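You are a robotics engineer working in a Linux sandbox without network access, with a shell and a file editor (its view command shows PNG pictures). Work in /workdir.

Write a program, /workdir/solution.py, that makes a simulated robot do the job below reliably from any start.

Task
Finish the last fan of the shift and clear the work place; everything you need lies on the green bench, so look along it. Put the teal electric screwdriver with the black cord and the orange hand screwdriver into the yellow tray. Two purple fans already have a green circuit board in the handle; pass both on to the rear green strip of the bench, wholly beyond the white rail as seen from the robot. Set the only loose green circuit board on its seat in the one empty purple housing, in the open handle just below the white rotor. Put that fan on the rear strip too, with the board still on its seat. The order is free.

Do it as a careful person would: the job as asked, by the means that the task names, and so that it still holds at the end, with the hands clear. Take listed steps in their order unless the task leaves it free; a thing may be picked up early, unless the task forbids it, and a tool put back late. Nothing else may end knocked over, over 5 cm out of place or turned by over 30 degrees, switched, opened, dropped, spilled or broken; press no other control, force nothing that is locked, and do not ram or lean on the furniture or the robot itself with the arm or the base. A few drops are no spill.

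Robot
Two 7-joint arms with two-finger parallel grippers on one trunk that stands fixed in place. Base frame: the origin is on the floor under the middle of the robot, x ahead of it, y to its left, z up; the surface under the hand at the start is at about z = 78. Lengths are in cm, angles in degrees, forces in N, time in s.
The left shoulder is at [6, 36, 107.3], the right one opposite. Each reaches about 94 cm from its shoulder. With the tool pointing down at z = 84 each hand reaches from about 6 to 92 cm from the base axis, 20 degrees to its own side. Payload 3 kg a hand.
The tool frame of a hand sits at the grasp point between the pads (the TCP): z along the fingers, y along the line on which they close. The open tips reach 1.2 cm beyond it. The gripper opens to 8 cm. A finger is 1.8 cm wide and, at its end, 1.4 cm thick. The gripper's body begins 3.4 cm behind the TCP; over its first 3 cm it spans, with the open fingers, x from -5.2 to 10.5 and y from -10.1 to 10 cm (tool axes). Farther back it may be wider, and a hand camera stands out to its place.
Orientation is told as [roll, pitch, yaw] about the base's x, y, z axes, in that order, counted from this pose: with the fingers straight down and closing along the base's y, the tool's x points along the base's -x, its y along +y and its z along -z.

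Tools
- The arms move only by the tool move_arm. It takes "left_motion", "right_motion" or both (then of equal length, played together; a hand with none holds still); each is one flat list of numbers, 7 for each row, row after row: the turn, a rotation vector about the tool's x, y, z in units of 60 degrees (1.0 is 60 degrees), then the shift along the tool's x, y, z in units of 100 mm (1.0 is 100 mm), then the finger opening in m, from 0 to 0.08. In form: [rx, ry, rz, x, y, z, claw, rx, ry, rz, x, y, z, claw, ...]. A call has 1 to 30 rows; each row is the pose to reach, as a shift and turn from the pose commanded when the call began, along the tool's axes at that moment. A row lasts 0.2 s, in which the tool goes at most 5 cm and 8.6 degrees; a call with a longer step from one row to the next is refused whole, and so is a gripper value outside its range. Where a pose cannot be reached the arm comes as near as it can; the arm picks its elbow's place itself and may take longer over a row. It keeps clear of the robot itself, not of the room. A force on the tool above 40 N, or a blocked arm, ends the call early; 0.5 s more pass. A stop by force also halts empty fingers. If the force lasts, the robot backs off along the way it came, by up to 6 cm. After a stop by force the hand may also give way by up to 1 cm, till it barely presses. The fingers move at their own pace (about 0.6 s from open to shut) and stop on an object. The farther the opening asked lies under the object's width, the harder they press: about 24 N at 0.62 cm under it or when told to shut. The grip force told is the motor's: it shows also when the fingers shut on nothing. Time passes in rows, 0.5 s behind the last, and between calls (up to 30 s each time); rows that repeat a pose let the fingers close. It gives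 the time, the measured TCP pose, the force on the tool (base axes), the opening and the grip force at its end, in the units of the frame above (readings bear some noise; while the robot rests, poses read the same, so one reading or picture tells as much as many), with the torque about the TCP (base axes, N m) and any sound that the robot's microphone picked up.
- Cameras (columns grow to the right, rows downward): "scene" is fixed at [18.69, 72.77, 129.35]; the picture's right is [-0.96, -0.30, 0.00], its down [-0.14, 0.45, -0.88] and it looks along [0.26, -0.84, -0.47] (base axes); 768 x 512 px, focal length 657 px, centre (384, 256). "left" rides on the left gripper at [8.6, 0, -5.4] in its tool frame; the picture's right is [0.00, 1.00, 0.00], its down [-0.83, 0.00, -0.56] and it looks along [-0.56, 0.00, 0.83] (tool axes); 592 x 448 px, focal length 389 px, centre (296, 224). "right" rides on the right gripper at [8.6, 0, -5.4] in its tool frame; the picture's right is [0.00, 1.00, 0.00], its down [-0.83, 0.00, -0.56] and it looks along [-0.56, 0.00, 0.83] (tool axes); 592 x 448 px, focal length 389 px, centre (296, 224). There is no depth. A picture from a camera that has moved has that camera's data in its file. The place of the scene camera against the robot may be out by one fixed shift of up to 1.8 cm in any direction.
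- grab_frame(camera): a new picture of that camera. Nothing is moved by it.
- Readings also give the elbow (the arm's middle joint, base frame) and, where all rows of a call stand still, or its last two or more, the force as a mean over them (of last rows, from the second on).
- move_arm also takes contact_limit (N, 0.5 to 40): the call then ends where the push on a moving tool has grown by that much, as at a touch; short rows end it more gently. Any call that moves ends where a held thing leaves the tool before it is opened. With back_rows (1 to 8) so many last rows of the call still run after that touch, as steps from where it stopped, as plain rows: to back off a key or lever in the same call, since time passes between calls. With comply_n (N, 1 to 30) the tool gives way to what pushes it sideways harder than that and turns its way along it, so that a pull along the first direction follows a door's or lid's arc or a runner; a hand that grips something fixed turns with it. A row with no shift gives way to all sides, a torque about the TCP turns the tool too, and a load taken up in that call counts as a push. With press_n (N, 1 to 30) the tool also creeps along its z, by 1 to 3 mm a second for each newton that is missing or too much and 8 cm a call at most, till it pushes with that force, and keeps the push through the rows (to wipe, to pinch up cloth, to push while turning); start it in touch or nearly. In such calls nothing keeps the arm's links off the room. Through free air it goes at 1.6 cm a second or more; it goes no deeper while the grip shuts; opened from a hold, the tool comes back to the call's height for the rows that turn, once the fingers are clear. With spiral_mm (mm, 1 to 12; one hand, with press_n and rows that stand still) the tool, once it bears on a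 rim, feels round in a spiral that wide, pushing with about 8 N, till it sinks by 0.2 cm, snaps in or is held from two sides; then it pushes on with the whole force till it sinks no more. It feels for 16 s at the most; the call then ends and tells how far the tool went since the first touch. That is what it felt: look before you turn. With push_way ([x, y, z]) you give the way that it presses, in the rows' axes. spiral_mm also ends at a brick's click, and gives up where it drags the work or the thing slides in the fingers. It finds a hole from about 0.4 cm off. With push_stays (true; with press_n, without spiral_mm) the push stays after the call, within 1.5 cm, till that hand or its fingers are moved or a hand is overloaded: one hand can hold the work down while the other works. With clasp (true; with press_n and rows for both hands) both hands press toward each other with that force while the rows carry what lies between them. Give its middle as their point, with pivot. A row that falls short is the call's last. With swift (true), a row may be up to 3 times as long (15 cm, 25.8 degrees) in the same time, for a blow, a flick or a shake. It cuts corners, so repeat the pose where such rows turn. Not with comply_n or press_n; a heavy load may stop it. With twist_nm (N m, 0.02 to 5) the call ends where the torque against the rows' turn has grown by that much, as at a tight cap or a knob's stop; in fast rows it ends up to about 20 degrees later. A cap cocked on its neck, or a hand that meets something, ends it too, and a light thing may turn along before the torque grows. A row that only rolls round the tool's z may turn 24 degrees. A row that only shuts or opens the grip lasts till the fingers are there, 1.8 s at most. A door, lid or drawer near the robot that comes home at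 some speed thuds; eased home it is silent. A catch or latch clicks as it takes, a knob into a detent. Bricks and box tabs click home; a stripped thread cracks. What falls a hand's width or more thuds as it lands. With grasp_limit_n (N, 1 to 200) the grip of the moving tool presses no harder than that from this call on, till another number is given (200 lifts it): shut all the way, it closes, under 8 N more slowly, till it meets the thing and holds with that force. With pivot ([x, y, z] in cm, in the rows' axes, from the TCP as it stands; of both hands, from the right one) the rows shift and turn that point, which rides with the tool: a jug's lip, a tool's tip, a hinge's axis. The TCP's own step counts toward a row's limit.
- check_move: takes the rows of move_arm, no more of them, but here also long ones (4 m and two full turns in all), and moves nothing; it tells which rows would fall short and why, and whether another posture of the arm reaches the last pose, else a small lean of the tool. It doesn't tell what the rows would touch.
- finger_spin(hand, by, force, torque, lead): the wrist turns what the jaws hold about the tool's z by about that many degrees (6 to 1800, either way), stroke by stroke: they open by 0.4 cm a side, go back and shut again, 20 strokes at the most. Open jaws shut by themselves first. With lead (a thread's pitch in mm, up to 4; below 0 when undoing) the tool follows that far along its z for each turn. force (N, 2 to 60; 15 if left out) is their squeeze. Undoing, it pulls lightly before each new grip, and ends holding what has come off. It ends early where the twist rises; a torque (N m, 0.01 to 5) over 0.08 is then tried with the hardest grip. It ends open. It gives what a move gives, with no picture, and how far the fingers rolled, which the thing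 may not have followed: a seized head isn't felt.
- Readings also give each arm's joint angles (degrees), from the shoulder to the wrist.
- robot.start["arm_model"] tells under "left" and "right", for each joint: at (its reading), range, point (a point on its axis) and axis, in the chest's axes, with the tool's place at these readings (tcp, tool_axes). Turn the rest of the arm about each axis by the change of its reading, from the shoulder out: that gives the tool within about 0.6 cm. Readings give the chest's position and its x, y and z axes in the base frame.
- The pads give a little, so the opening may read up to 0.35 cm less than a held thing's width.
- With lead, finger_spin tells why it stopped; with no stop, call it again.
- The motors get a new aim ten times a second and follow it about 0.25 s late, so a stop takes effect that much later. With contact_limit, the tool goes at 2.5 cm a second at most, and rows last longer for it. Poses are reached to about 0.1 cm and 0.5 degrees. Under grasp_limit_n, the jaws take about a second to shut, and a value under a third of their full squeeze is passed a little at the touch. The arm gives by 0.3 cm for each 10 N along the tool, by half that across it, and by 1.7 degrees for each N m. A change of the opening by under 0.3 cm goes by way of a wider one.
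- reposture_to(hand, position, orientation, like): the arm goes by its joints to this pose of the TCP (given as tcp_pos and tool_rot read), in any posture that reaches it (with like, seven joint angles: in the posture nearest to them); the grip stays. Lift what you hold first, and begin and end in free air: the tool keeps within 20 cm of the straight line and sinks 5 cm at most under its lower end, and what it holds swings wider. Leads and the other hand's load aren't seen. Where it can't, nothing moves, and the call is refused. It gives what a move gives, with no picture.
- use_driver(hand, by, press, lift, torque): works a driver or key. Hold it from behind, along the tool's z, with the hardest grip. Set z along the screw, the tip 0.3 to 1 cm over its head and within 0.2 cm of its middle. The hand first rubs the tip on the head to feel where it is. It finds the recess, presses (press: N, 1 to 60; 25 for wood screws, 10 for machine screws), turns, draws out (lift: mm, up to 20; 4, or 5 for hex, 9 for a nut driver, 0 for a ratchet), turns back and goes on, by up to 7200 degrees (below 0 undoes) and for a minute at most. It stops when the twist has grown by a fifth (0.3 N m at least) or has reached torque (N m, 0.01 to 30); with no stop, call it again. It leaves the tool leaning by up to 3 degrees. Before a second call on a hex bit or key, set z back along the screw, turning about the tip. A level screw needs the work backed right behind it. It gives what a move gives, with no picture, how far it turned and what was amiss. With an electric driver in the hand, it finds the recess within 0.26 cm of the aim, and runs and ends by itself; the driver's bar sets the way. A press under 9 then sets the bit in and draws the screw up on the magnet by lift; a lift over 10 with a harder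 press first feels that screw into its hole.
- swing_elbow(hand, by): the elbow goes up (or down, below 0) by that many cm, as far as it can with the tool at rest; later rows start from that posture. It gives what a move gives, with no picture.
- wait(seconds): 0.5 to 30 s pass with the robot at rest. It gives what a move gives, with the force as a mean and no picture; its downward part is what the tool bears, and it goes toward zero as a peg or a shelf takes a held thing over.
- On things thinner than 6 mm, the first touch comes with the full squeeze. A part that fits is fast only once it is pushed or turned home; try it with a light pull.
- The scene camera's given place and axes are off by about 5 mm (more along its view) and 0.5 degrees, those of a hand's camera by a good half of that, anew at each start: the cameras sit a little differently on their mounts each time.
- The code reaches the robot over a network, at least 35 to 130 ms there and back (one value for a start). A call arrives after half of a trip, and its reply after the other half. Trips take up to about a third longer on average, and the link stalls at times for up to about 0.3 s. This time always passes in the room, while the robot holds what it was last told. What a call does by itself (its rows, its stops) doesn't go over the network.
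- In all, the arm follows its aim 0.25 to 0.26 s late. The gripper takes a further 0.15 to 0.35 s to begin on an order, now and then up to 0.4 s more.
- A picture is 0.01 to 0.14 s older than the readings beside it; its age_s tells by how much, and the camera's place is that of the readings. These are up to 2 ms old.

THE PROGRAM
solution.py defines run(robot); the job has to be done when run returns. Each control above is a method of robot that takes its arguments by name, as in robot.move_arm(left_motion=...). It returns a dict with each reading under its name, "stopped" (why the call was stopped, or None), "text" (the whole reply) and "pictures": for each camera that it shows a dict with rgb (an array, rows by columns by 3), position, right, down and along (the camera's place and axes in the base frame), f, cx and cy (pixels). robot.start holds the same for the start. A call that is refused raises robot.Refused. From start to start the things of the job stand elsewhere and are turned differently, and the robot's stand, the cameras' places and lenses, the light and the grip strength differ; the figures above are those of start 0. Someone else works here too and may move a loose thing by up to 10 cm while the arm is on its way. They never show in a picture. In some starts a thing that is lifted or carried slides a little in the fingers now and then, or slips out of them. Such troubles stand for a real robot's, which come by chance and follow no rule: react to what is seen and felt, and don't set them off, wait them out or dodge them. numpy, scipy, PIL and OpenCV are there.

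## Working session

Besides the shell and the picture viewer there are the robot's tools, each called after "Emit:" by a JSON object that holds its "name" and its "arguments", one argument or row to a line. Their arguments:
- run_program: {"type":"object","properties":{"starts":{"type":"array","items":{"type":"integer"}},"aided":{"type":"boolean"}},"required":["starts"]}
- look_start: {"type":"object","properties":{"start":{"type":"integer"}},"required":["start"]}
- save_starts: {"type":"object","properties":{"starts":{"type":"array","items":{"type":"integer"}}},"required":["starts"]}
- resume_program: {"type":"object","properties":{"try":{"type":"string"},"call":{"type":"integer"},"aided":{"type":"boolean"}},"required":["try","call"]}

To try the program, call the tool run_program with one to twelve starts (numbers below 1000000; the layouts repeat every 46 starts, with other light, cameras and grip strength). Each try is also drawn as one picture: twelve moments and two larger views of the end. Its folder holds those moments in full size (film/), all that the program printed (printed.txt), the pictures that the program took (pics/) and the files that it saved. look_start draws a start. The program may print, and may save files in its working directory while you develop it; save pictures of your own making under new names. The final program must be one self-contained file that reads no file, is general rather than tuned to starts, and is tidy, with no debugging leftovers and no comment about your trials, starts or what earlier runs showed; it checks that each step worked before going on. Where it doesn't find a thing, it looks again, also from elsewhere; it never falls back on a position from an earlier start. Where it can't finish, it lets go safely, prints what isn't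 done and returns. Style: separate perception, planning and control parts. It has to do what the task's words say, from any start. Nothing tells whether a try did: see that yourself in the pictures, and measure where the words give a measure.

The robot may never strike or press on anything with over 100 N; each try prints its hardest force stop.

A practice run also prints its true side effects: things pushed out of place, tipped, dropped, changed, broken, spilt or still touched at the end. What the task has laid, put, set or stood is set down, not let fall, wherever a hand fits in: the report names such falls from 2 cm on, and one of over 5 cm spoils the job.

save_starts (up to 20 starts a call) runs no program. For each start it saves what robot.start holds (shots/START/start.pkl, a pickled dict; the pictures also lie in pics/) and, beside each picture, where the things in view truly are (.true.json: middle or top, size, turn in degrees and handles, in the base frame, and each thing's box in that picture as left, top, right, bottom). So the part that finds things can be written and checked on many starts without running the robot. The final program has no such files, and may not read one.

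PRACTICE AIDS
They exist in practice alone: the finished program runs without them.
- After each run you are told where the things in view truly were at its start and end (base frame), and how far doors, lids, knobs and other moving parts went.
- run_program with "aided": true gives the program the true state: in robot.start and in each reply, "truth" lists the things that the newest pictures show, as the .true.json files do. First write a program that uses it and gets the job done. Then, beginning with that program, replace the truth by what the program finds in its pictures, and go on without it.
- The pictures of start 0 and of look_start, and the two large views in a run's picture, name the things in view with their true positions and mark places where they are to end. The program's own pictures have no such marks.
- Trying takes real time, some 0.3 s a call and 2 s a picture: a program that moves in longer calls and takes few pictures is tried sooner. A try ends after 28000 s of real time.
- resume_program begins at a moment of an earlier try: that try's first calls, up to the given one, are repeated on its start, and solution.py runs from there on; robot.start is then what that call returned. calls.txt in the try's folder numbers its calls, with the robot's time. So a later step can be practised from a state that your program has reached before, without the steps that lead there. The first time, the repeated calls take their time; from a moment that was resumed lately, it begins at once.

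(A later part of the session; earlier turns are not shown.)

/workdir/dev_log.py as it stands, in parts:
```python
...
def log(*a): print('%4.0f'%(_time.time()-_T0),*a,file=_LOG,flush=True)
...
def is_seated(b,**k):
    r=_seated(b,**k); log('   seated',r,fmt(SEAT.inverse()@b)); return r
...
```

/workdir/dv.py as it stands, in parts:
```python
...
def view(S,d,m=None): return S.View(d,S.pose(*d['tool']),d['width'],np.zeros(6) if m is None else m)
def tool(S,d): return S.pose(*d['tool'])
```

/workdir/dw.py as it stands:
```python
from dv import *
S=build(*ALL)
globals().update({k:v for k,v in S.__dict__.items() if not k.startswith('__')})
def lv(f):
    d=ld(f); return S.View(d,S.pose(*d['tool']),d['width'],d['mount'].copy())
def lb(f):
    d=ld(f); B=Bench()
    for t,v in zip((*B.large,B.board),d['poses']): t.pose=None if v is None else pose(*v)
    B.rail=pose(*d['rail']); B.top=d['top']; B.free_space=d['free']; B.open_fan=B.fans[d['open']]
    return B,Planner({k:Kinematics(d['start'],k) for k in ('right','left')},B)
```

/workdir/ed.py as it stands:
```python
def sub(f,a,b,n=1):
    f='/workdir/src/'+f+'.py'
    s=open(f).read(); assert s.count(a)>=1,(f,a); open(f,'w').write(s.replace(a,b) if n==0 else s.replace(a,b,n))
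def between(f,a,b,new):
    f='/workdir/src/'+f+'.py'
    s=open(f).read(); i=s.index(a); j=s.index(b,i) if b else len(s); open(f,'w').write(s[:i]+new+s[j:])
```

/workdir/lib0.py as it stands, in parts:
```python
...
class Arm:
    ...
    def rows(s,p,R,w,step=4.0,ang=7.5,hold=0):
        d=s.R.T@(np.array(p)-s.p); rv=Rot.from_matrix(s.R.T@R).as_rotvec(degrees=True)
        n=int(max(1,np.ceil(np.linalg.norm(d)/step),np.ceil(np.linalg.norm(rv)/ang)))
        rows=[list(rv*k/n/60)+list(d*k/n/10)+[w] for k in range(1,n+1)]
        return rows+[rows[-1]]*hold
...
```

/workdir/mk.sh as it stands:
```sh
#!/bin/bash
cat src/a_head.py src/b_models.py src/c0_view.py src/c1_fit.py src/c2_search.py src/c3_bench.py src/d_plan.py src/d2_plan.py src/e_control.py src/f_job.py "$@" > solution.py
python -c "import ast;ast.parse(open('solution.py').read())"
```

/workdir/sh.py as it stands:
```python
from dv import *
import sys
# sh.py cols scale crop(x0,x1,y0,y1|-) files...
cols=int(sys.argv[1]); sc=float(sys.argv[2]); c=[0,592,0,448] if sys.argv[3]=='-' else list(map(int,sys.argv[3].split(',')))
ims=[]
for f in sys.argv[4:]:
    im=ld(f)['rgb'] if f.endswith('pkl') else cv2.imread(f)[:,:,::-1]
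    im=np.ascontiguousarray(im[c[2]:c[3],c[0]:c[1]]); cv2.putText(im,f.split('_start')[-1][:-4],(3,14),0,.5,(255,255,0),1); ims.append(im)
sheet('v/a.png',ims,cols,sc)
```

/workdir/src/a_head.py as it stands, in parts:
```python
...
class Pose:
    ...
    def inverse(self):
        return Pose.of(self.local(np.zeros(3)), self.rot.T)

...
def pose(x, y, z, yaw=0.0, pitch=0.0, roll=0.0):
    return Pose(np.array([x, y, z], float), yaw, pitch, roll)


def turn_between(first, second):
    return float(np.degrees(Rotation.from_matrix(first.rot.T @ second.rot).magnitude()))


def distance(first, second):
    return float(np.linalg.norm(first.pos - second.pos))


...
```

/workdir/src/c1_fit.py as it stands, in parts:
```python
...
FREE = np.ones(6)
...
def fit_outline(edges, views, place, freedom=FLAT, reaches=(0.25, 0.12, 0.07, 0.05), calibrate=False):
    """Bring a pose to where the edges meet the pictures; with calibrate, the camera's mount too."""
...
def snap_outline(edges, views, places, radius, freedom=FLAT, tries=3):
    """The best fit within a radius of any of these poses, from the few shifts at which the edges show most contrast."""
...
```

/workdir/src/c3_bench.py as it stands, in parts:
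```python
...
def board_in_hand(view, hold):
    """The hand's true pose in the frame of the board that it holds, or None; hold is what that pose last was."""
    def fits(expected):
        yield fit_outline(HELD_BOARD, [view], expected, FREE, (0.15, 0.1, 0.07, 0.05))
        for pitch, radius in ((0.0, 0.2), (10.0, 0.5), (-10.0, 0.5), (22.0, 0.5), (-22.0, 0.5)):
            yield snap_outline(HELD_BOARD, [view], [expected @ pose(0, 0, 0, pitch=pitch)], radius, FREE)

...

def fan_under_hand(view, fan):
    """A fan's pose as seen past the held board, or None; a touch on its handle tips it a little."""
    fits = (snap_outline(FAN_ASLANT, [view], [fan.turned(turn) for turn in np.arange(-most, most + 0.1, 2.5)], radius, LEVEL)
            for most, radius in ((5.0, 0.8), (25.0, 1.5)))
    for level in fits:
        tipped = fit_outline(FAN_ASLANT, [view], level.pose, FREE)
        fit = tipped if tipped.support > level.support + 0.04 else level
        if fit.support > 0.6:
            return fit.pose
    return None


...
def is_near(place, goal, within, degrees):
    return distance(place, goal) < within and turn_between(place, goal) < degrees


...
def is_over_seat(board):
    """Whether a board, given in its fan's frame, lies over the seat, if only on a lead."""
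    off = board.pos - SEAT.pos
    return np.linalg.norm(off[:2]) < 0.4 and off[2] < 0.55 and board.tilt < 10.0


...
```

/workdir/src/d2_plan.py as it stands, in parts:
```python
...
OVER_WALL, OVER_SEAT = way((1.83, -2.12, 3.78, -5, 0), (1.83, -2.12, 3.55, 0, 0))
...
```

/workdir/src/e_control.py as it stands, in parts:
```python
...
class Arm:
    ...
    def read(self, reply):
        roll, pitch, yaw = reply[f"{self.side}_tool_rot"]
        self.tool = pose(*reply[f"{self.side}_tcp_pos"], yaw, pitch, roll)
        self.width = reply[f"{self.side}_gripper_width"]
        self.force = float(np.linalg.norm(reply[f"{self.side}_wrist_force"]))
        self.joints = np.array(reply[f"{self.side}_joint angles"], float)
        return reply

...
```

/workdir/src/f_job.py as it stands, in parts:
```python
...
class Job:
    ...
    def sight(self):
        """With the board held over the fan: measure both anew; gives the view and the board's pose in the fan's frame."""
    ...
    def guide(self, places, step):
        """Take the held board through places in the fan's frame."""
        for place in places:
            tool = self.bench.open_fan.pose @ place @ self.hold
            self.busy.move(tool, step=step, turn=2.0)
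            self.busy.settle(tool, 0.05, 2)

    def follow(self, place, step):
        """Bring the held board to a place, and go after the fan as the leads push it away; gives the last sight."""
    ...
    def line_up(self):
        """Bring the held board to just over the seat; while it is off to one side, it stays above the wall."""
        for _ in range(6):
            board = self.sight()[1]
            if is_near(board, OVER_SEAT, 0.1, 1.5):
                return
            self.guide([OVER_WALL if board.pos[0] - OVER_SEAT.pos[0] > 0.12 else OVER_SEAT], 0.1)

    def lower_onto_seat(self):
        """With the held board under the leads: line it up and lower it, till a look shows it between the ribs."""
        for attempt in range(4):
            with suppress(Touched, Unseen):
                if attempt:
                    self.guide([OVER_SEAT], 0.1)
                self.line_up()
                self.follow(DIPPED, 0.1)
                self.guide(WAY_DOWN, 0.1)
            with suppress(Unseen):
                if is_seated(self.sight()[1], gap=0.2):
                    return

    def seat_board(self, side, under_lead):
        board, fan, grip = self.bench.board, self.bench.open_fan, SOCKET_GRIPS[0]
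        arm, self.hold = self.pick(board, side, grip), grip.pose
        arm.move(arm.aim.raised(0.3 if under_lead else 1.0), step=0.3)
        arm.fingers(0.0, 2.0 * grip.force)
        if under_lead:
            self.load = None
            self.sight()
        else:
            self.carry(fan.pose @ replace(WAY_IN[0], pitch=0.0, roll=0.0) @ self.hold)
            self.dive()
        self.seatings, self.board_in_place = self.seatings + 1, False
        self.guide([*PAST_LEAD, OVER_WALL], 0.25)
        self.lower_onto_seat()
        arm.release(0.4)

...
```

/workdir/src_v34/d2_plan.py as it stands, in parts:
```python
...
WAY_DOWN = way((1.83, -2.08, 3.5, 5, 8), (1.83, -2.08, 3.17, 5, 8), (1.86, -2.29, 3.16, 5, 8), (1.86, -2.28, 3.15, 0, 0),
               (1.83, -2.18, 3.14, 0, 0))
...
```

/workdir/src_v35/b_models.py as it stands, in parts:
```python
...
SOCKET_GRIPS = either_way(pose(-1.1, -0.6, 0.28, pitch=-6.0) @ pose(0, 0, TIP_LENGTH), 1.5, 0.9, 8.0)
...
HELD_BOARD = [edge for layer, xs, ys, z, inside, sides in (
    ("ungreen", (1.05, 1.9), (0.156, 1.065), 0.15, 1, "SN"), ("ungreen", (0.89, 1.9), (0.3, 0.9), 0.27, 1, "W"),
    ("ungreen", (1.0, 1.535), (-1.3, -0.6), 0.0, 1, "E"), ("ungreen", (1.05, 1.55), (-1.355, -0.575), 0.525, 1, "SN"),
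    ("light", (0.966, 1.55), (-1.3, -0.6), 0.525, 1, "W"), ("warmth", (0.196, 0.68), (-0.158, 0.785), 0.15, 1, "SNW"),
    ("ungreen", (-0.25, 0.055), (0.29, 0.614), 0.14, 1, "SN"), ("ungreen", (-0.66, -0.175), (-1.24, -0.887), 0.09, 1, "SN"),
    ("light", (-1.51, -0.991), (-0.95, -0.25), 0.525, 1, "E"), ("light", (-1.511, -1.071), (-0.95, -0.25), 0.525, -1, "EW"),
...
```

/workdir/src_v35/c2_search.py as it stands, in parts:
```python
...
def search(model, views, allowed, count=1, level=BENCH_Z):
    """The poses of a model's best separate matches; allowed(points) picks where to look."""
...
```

```bash
cd /workdir; cat > t62.py <<'E'
from dw import *
import sys
def run(d,ns):
    L=open(f'runs/{d}/log.txt').read().split('\n'); H={}
    for l in L:
        m=re.search(r'sight v(\d+) corner \((.*?)\) hold \((.*?)\|(.*?)\)',l)
        if m: H[int(m[1])]=pose(*map(float,(m[3]+' '+m[4]).split()))
    good=None
    for n in ns:
        v=lv(f'runs/{d}/v{n}.pkl'); prev=H[max(k for k in H if k<n)]; first=H[min(H)]
        out=[]
        for h in (prev,first):
            e=v.tool@h.inverse()
            for f in (fit_outline(HELD_BOARD,[v],e,FREE,(0.15,0.1,0.07,0.05)),snap_outline(HELD_BOARD,[v],[e],0.2,FREE)):
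                r=f.pose.inverse()@v.tool; out.append('%.2f (%.2f %.2f %.2f|%.0f %.1f %.1f)'%(f.support,*r.values))
        print(d,n,*out)
run('036_start62',range(37,45)); run('036_start59',range(34,37)); run('036_start51',range(39,43))
E
python t62.py; python sh.py 4 1.3 160,450,150,380 runs/036_start62/v{38,39,40,41,42,43}.pkl runs/036_start59/v{35,36}.pkl runs/036_start51/v{39,40,41,42}.pkl
```

```text
036_start62 37 0.84 (-1.14 -0.58 1.53|180 5.0 0.6) 0.84 (-1.14 -0.58 1.53|180 5.0 0.6) 0.84 (-1.14 -0.58 1.53|180 5.0 0.6) 0.84 (-1.14 -0.58 1.53|180 5.0 0.6)
036_start62 38 0.64 (-1.12 -0.60 1.57|-180 5.1 0.7) 0.64 (-1.12 -0.60 1.57|-180 5.1 0.7) 0.64 (-1.12 -0.60 1.57|-180 5.1 0.7) 0.64 (-1.12 -0.60 1.57|-180 5.1 0.7)
036_start62 39 0.61 (-1.23 -0.63 1.46|-180 4.2 -0.6) 0.61 (-1.23 -0.63 1.46|-180 4.2 -0.6) 0.61 (-1.23 -0.63 1.46|-180 4.2 -0.6) 0.60 (-1.23 -0.63 1.46|-180 4.2 -0.6)
036_start62 40 0.63 (-1.50 -0.57 0.76|178 16.4 -4.0) 0.62 (-1.50 -0.57 0.76|178 16.5 -4.0) 0.85 (-1.14 -0.58 1.54|180 5.1 0.4) 0.85 (-1.14 -0.58 1.54|180 5.2 0.4)
036_start62 41 0.63 (-1.53 -0.57 0.75|177 15.6 -5.2) 0.87 (-1.14 -0.58 1.56|180 5.3 0.7) 0.87 (-1.14 -0.58 1.56|180 5.3 0.7) 0.87 (-1.14 -0.58 1.56|180 5.3 0.7)
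036_start62 42 0.67 (-1.51 -0.59 0.75|178 16.2 -5.1) 0.67 (-1.51 -0.59 0.75|178 16.2 -5.1) 0.78 (-1.11 -0.58 1.58|180 5.3 0.9) 0.78 (-1.11 -0.58 1.58|180 5.4 0.9)
036_start62 43 0.62 (-1.49 -0.59 0.80|178 16.0 -4.2) 0.62 (-1.49 -0.59 0.80|178 16.0 -4.3) 0.85 (-1.12 -0.58 1.58|180 5.3 0.8) 0.85 (-1.12 -0.58 1.58|180 5.3 0.8)
036_start62 44 0.63 (-1.49 -0.59 0.80|178 16.0 -4.3) 0.62 (-1.49 -0.59 0.80|178 15.9 -4.3) 0.83 (-1.12 -0.58 1.58|180 5.4 0.7) 0.83 (-1.12 -0.58 1.58|180 5.4 0.7)
036_start59 34 0.82 (-1.21 -0.55 1.45|-180 4.9 2.5) 0.82 (-1.21 -0.55 1.45|-180 4.9 2.5) 0.82 (-1.21 -0.55 1.45|-180 4.9 2.5) 0.82 (-1.21 -0.55 1.45|-180 4.9 2.4)
036_start59 35 0.65 (-1.36 -0.68 1.28|180 9.1 -3.6) 0.78 (-1.26 -0.60 1.53|-180 6.3 0.2) 0.66 (-1.36 -0.68 1.28|180 9.2 -3.5) 0.78 (-1.26 -0.60 1.53|-180 6.3 0.2)
036_start59 36 0.76 (-1.24 -0.51 1.52|-180 6.6 4.5) 0.63 (-1.32 -0.54 1.39|-180 8.9 3.2) 0.77 (-1.25 -0.50 1.52|-180 6.6 4.5) 0.77 (-1.25 -0.50 1.52|-180 6.6 4.5)
036_start51 39 0.74 (-1.25 -0.55 1.44|180 3.6 2.8) 0.77 (-1.24 -0.56 1.46|180 3.8 2.5) 0.77 (-1.24 -0.56 1.46|180 3.8 2.4) 0.77 (-1.24 -0.56 1.46|180 3.9 2.4)
036_start51 40 0.83 (-1.18 -0.58 1.46|180 0.8 0.7) 0.83 (-1.18 -0.58 1.46|180 0.8 0.7) 0.83 (-1.18 -0.58 1.47|180 0.8 0.7) 0.83 (-1.18 -0.58 1.47|180 0.8 0.7)
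036_start51 41 0.83 (-1.17 -0.58 1.47|180 0.9 0.8) 0.83 (-1.17 -0.58 1.47|180 0.9 0.8) 0.83 (-1.17 -0.58 1.47|180 0.9 0.8) 0.83 (-1.17 -0.58 1.47|180 0.9 0.8)
036_start51 42 0.83 (-1.18 -0.58 1.44|180 0.8 0.8) 0.83 (-1.18 -0.58 1.44|180 0.8 0.8) 0.83 (-1.18 -0.58 1.45|180 0.8 0.8) 0.83 (-1.18 -0.58 1.44|180 0.8 0.8)
```

View /workdir/v/a.png

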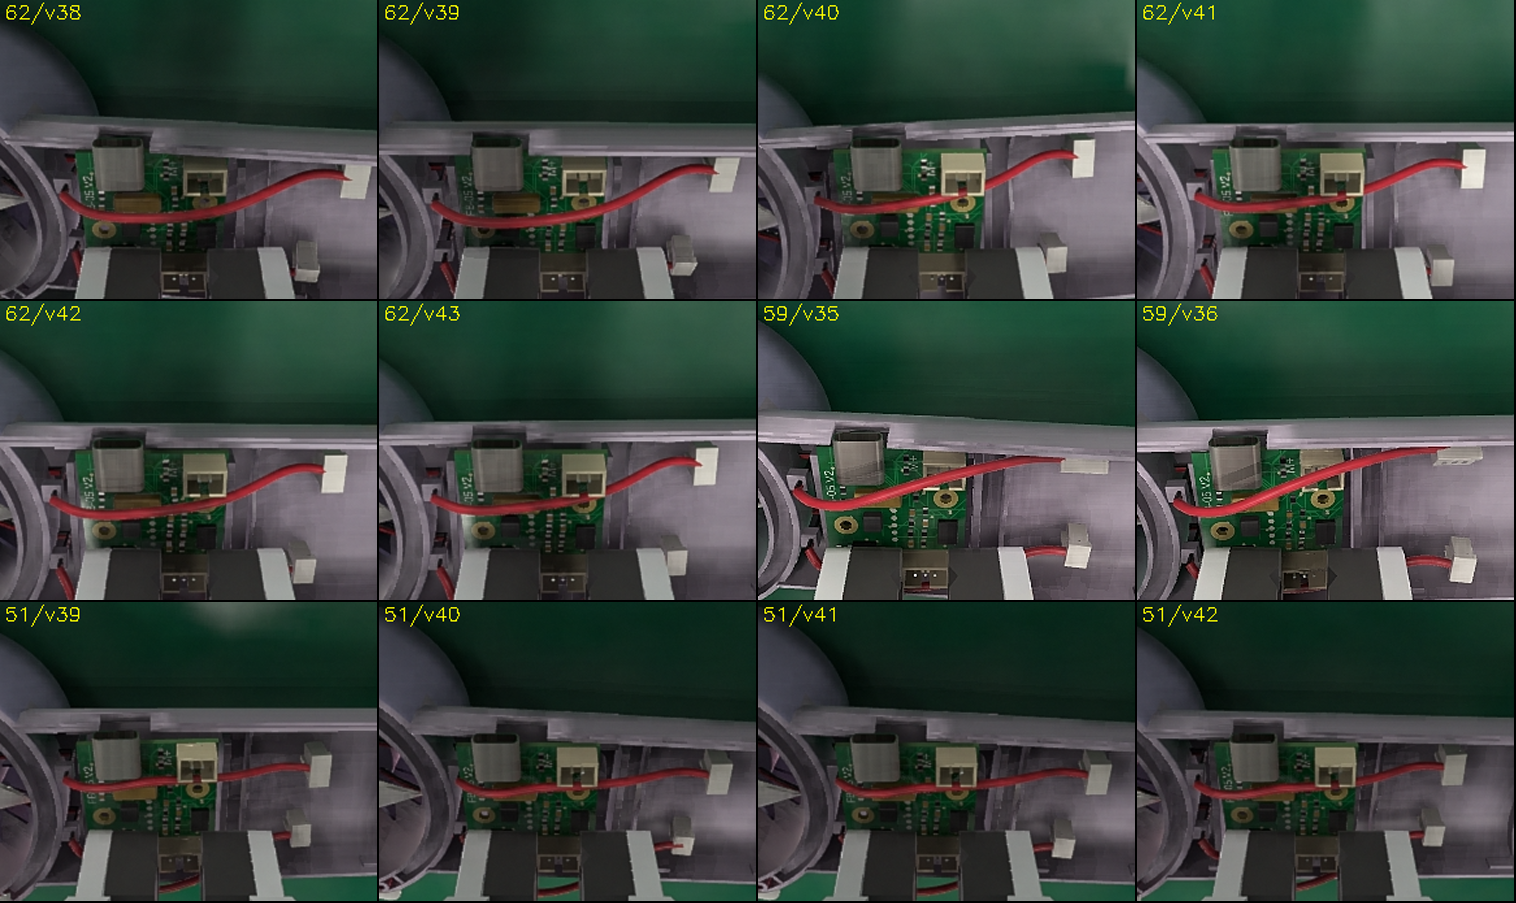

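```bash
cd /workdir; cat > t63.py <<'E'
from dw import *
import sys
def masked(v):
    v=copy(v); v.clear=v.clear&~ndimage.binary_dilation(v.layers['red']>0.3,iterations=2); return v
def new(view,hold):
    e=view.tool@hold.inverse(); best=fit_outline(HELD_BOARD,[view],e,FREE,(0.15,0.1,0.07,0.05))
    for pitch,radius,handicap in ((0.0,0.2,0.02),(10.0,0.5,.1),(-10.0,0.5,.1),(22.0,0.5,.1),(-22.0,0.5,.1)):
        if best.support>0.78: break
        f=snap_outline(HELD_BOARD,[view],[e@pose(0,0,0,pitch=pitch)],radius,FREE)
        if f.support>best.support+handicap: best=f
    return best
T=[]
for d in sys.argv[1:]:
    L=open(f'{d}/log.txt').read().split('\n'); h=[None,None]; rows=[]
    for l in L:
        if '> seat_board' in l: h=[SOCKET_GRIPS[0].pose]*2; first=True
        m=re.search(r'sight v(\d+) corner',l)
        if not m: continue
        v=lv(f'{d}/v{m[1]}.pkl'); r=[]
        for k,w in enumerate((v,masked(v))):
            f=new(w,h[k]); g=f.pose.inverse()@v.tool; r+=[f.support,0 if first else distance(g,h[k]),0 if first else turn_between(g,h[k])]; h[k]=g
        first=False; rows.append(r)
        if max(r[1],r[4])>0.14 or min(r[0],r[3])<0.66: print('  ',m[1],np.round(r,2))
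    if rows: print(d,np.mean(rows,0).round(3)); T+=rows
print(np.mean(T,0).round(3),np.min(T,0).round(2))
E
python t63.py runs/036_start{46,50,51,59} runs/035_start{0,12} > o1.txt & python t63.py runs/036_start{58,61,62,64,65} runs/035_start{1,10} > o2.txt; wait; cat o1.txt o2.txt
```

```text
runs/036_start46 [0.797 0.029 0.611 0.862 0.033 0.536]
runs/036_start50 [0.818 0.027 0.468 0.904 0.029 0.676]
runs/036_start51 [0.798 0.03  0.752 0.883 0.033 0.821]
   35 [0.78 0.11 2.74 0.8  0.16 4.8 ]
   36 [0.77 0.1  4.27 0.8  0.16 6.97]
runs/036_start59 [0.812 0.035 0.916 0.876 0.039 1.189]
runs/035_start0 [0.827 0.029 0.663 0.881 0.031 0.695]
runs/035_start12 [0.805 0.034 0.714 0.872 0.036 0.932]
[0.81  0.031 0.705 0.879 0.034 0.829] [0.67 0.   0.   0.76 0.   0.  ]
runs/036_start58 [0.774 0.032 0.536 0.842 0.03  0.557]
runs/036_start61 [0.78  0.034 1.01  0.83  0.035 0.761]
   32 [0.83 0.04 0.43 0.91 0.26 4.3 ]
   38 [0.64 0.04 0.45 0.75 0.04 0.68]
   39 [0.61 0.15 1.57 0.73 0.06 0.6 ]
runs/036_start62 [0.786 0.043 0.58  0.867 0.048 0.789]
runs/036_start64 [0.845 0.023 0.516 0.918 0.026 0.709]
runs/036_start65 [0.83  0.033 0.81  0.892 0.033 0.836]
runs/035_start1 [0.808 0.036 0.686 0.877 0.037 0.763]
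runs/035_start10 [0.84  0.032 0.614 0.907 0.032 0.584]
[0.811 0.033 0.665 0.879 0.034 0.704] [0.61 0.   0.   0.68 0.   0.  ]
```

```bash
cd /workdir; cat > e2.py <<'E'
from ed import *
between('c3_bench','    def fits(expected):','def fan_under_hand','''    expected = view.tool @ hold.inverse()
    best = fit_outline(HELD_BOARD, [view], expected, FREE, (0.15, 0.1, 0.07, 0.05))
    for pitch, radius, handicap in ((0.0, 0.2, 0.02), *((pitch, 0.5, 0.1) for pitch in (10.0, -10.0, 22.0, -22.0))):
        if best.support < 0.78:
            fit = snap_outline(HELD_BOARD, [view], [expected @ pose(0, 0, 0, pitch=pitch)], radius, FREE)
            best = fit if fit.support > best.support + handicap else best
    return best.pose.inverse() @ view.tool if best.support > 0.57 else None


''')
between('f_job','    def lower_onto_seat(self):','    def seat_board(','''    def ease_in(self):
        """Go after the seat with the lowered board; tells whether a look shows it between the ribs."""
        board = self.sight()[1]
        for _ in range(2):
            if is_over_seat(board) and not is_seated(board, gap=0.2):
                self.guide(WAY_DOWN[-1:], 0.1)
                board = self.sight()[1]
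        return is_seated(board, gap=0.2)

    def lower_onto_seat(self):
        """With the held board under the leads: line it up and lower it, anew if it does not go in."""
        for attempt in range(4):
            with suppress(Touched, Unseen):
                if attempt:
                    self.guide([OVER_SEAT], 0.1)
                self.line_up()
                self.follow(DIPPED, 0.1)
                self.guide(WAY_DOWN, 0.1)
            with suppress(Touched, Unseen):
                if self.ease_in():
                    return

''')
sub('f_job','''        for _ in range(6):
            board = self.sight()[1]
            if is_near(board, OVER_SEAT''','''        for _ in range(8):
            board = self.sight()[1]
            if is_near(board, OVER_SEAT''')
E
python e2.py; ./mk.sh dev_log.py; python -c "import solution"; rm log.txt
```

```text
(no output)
```

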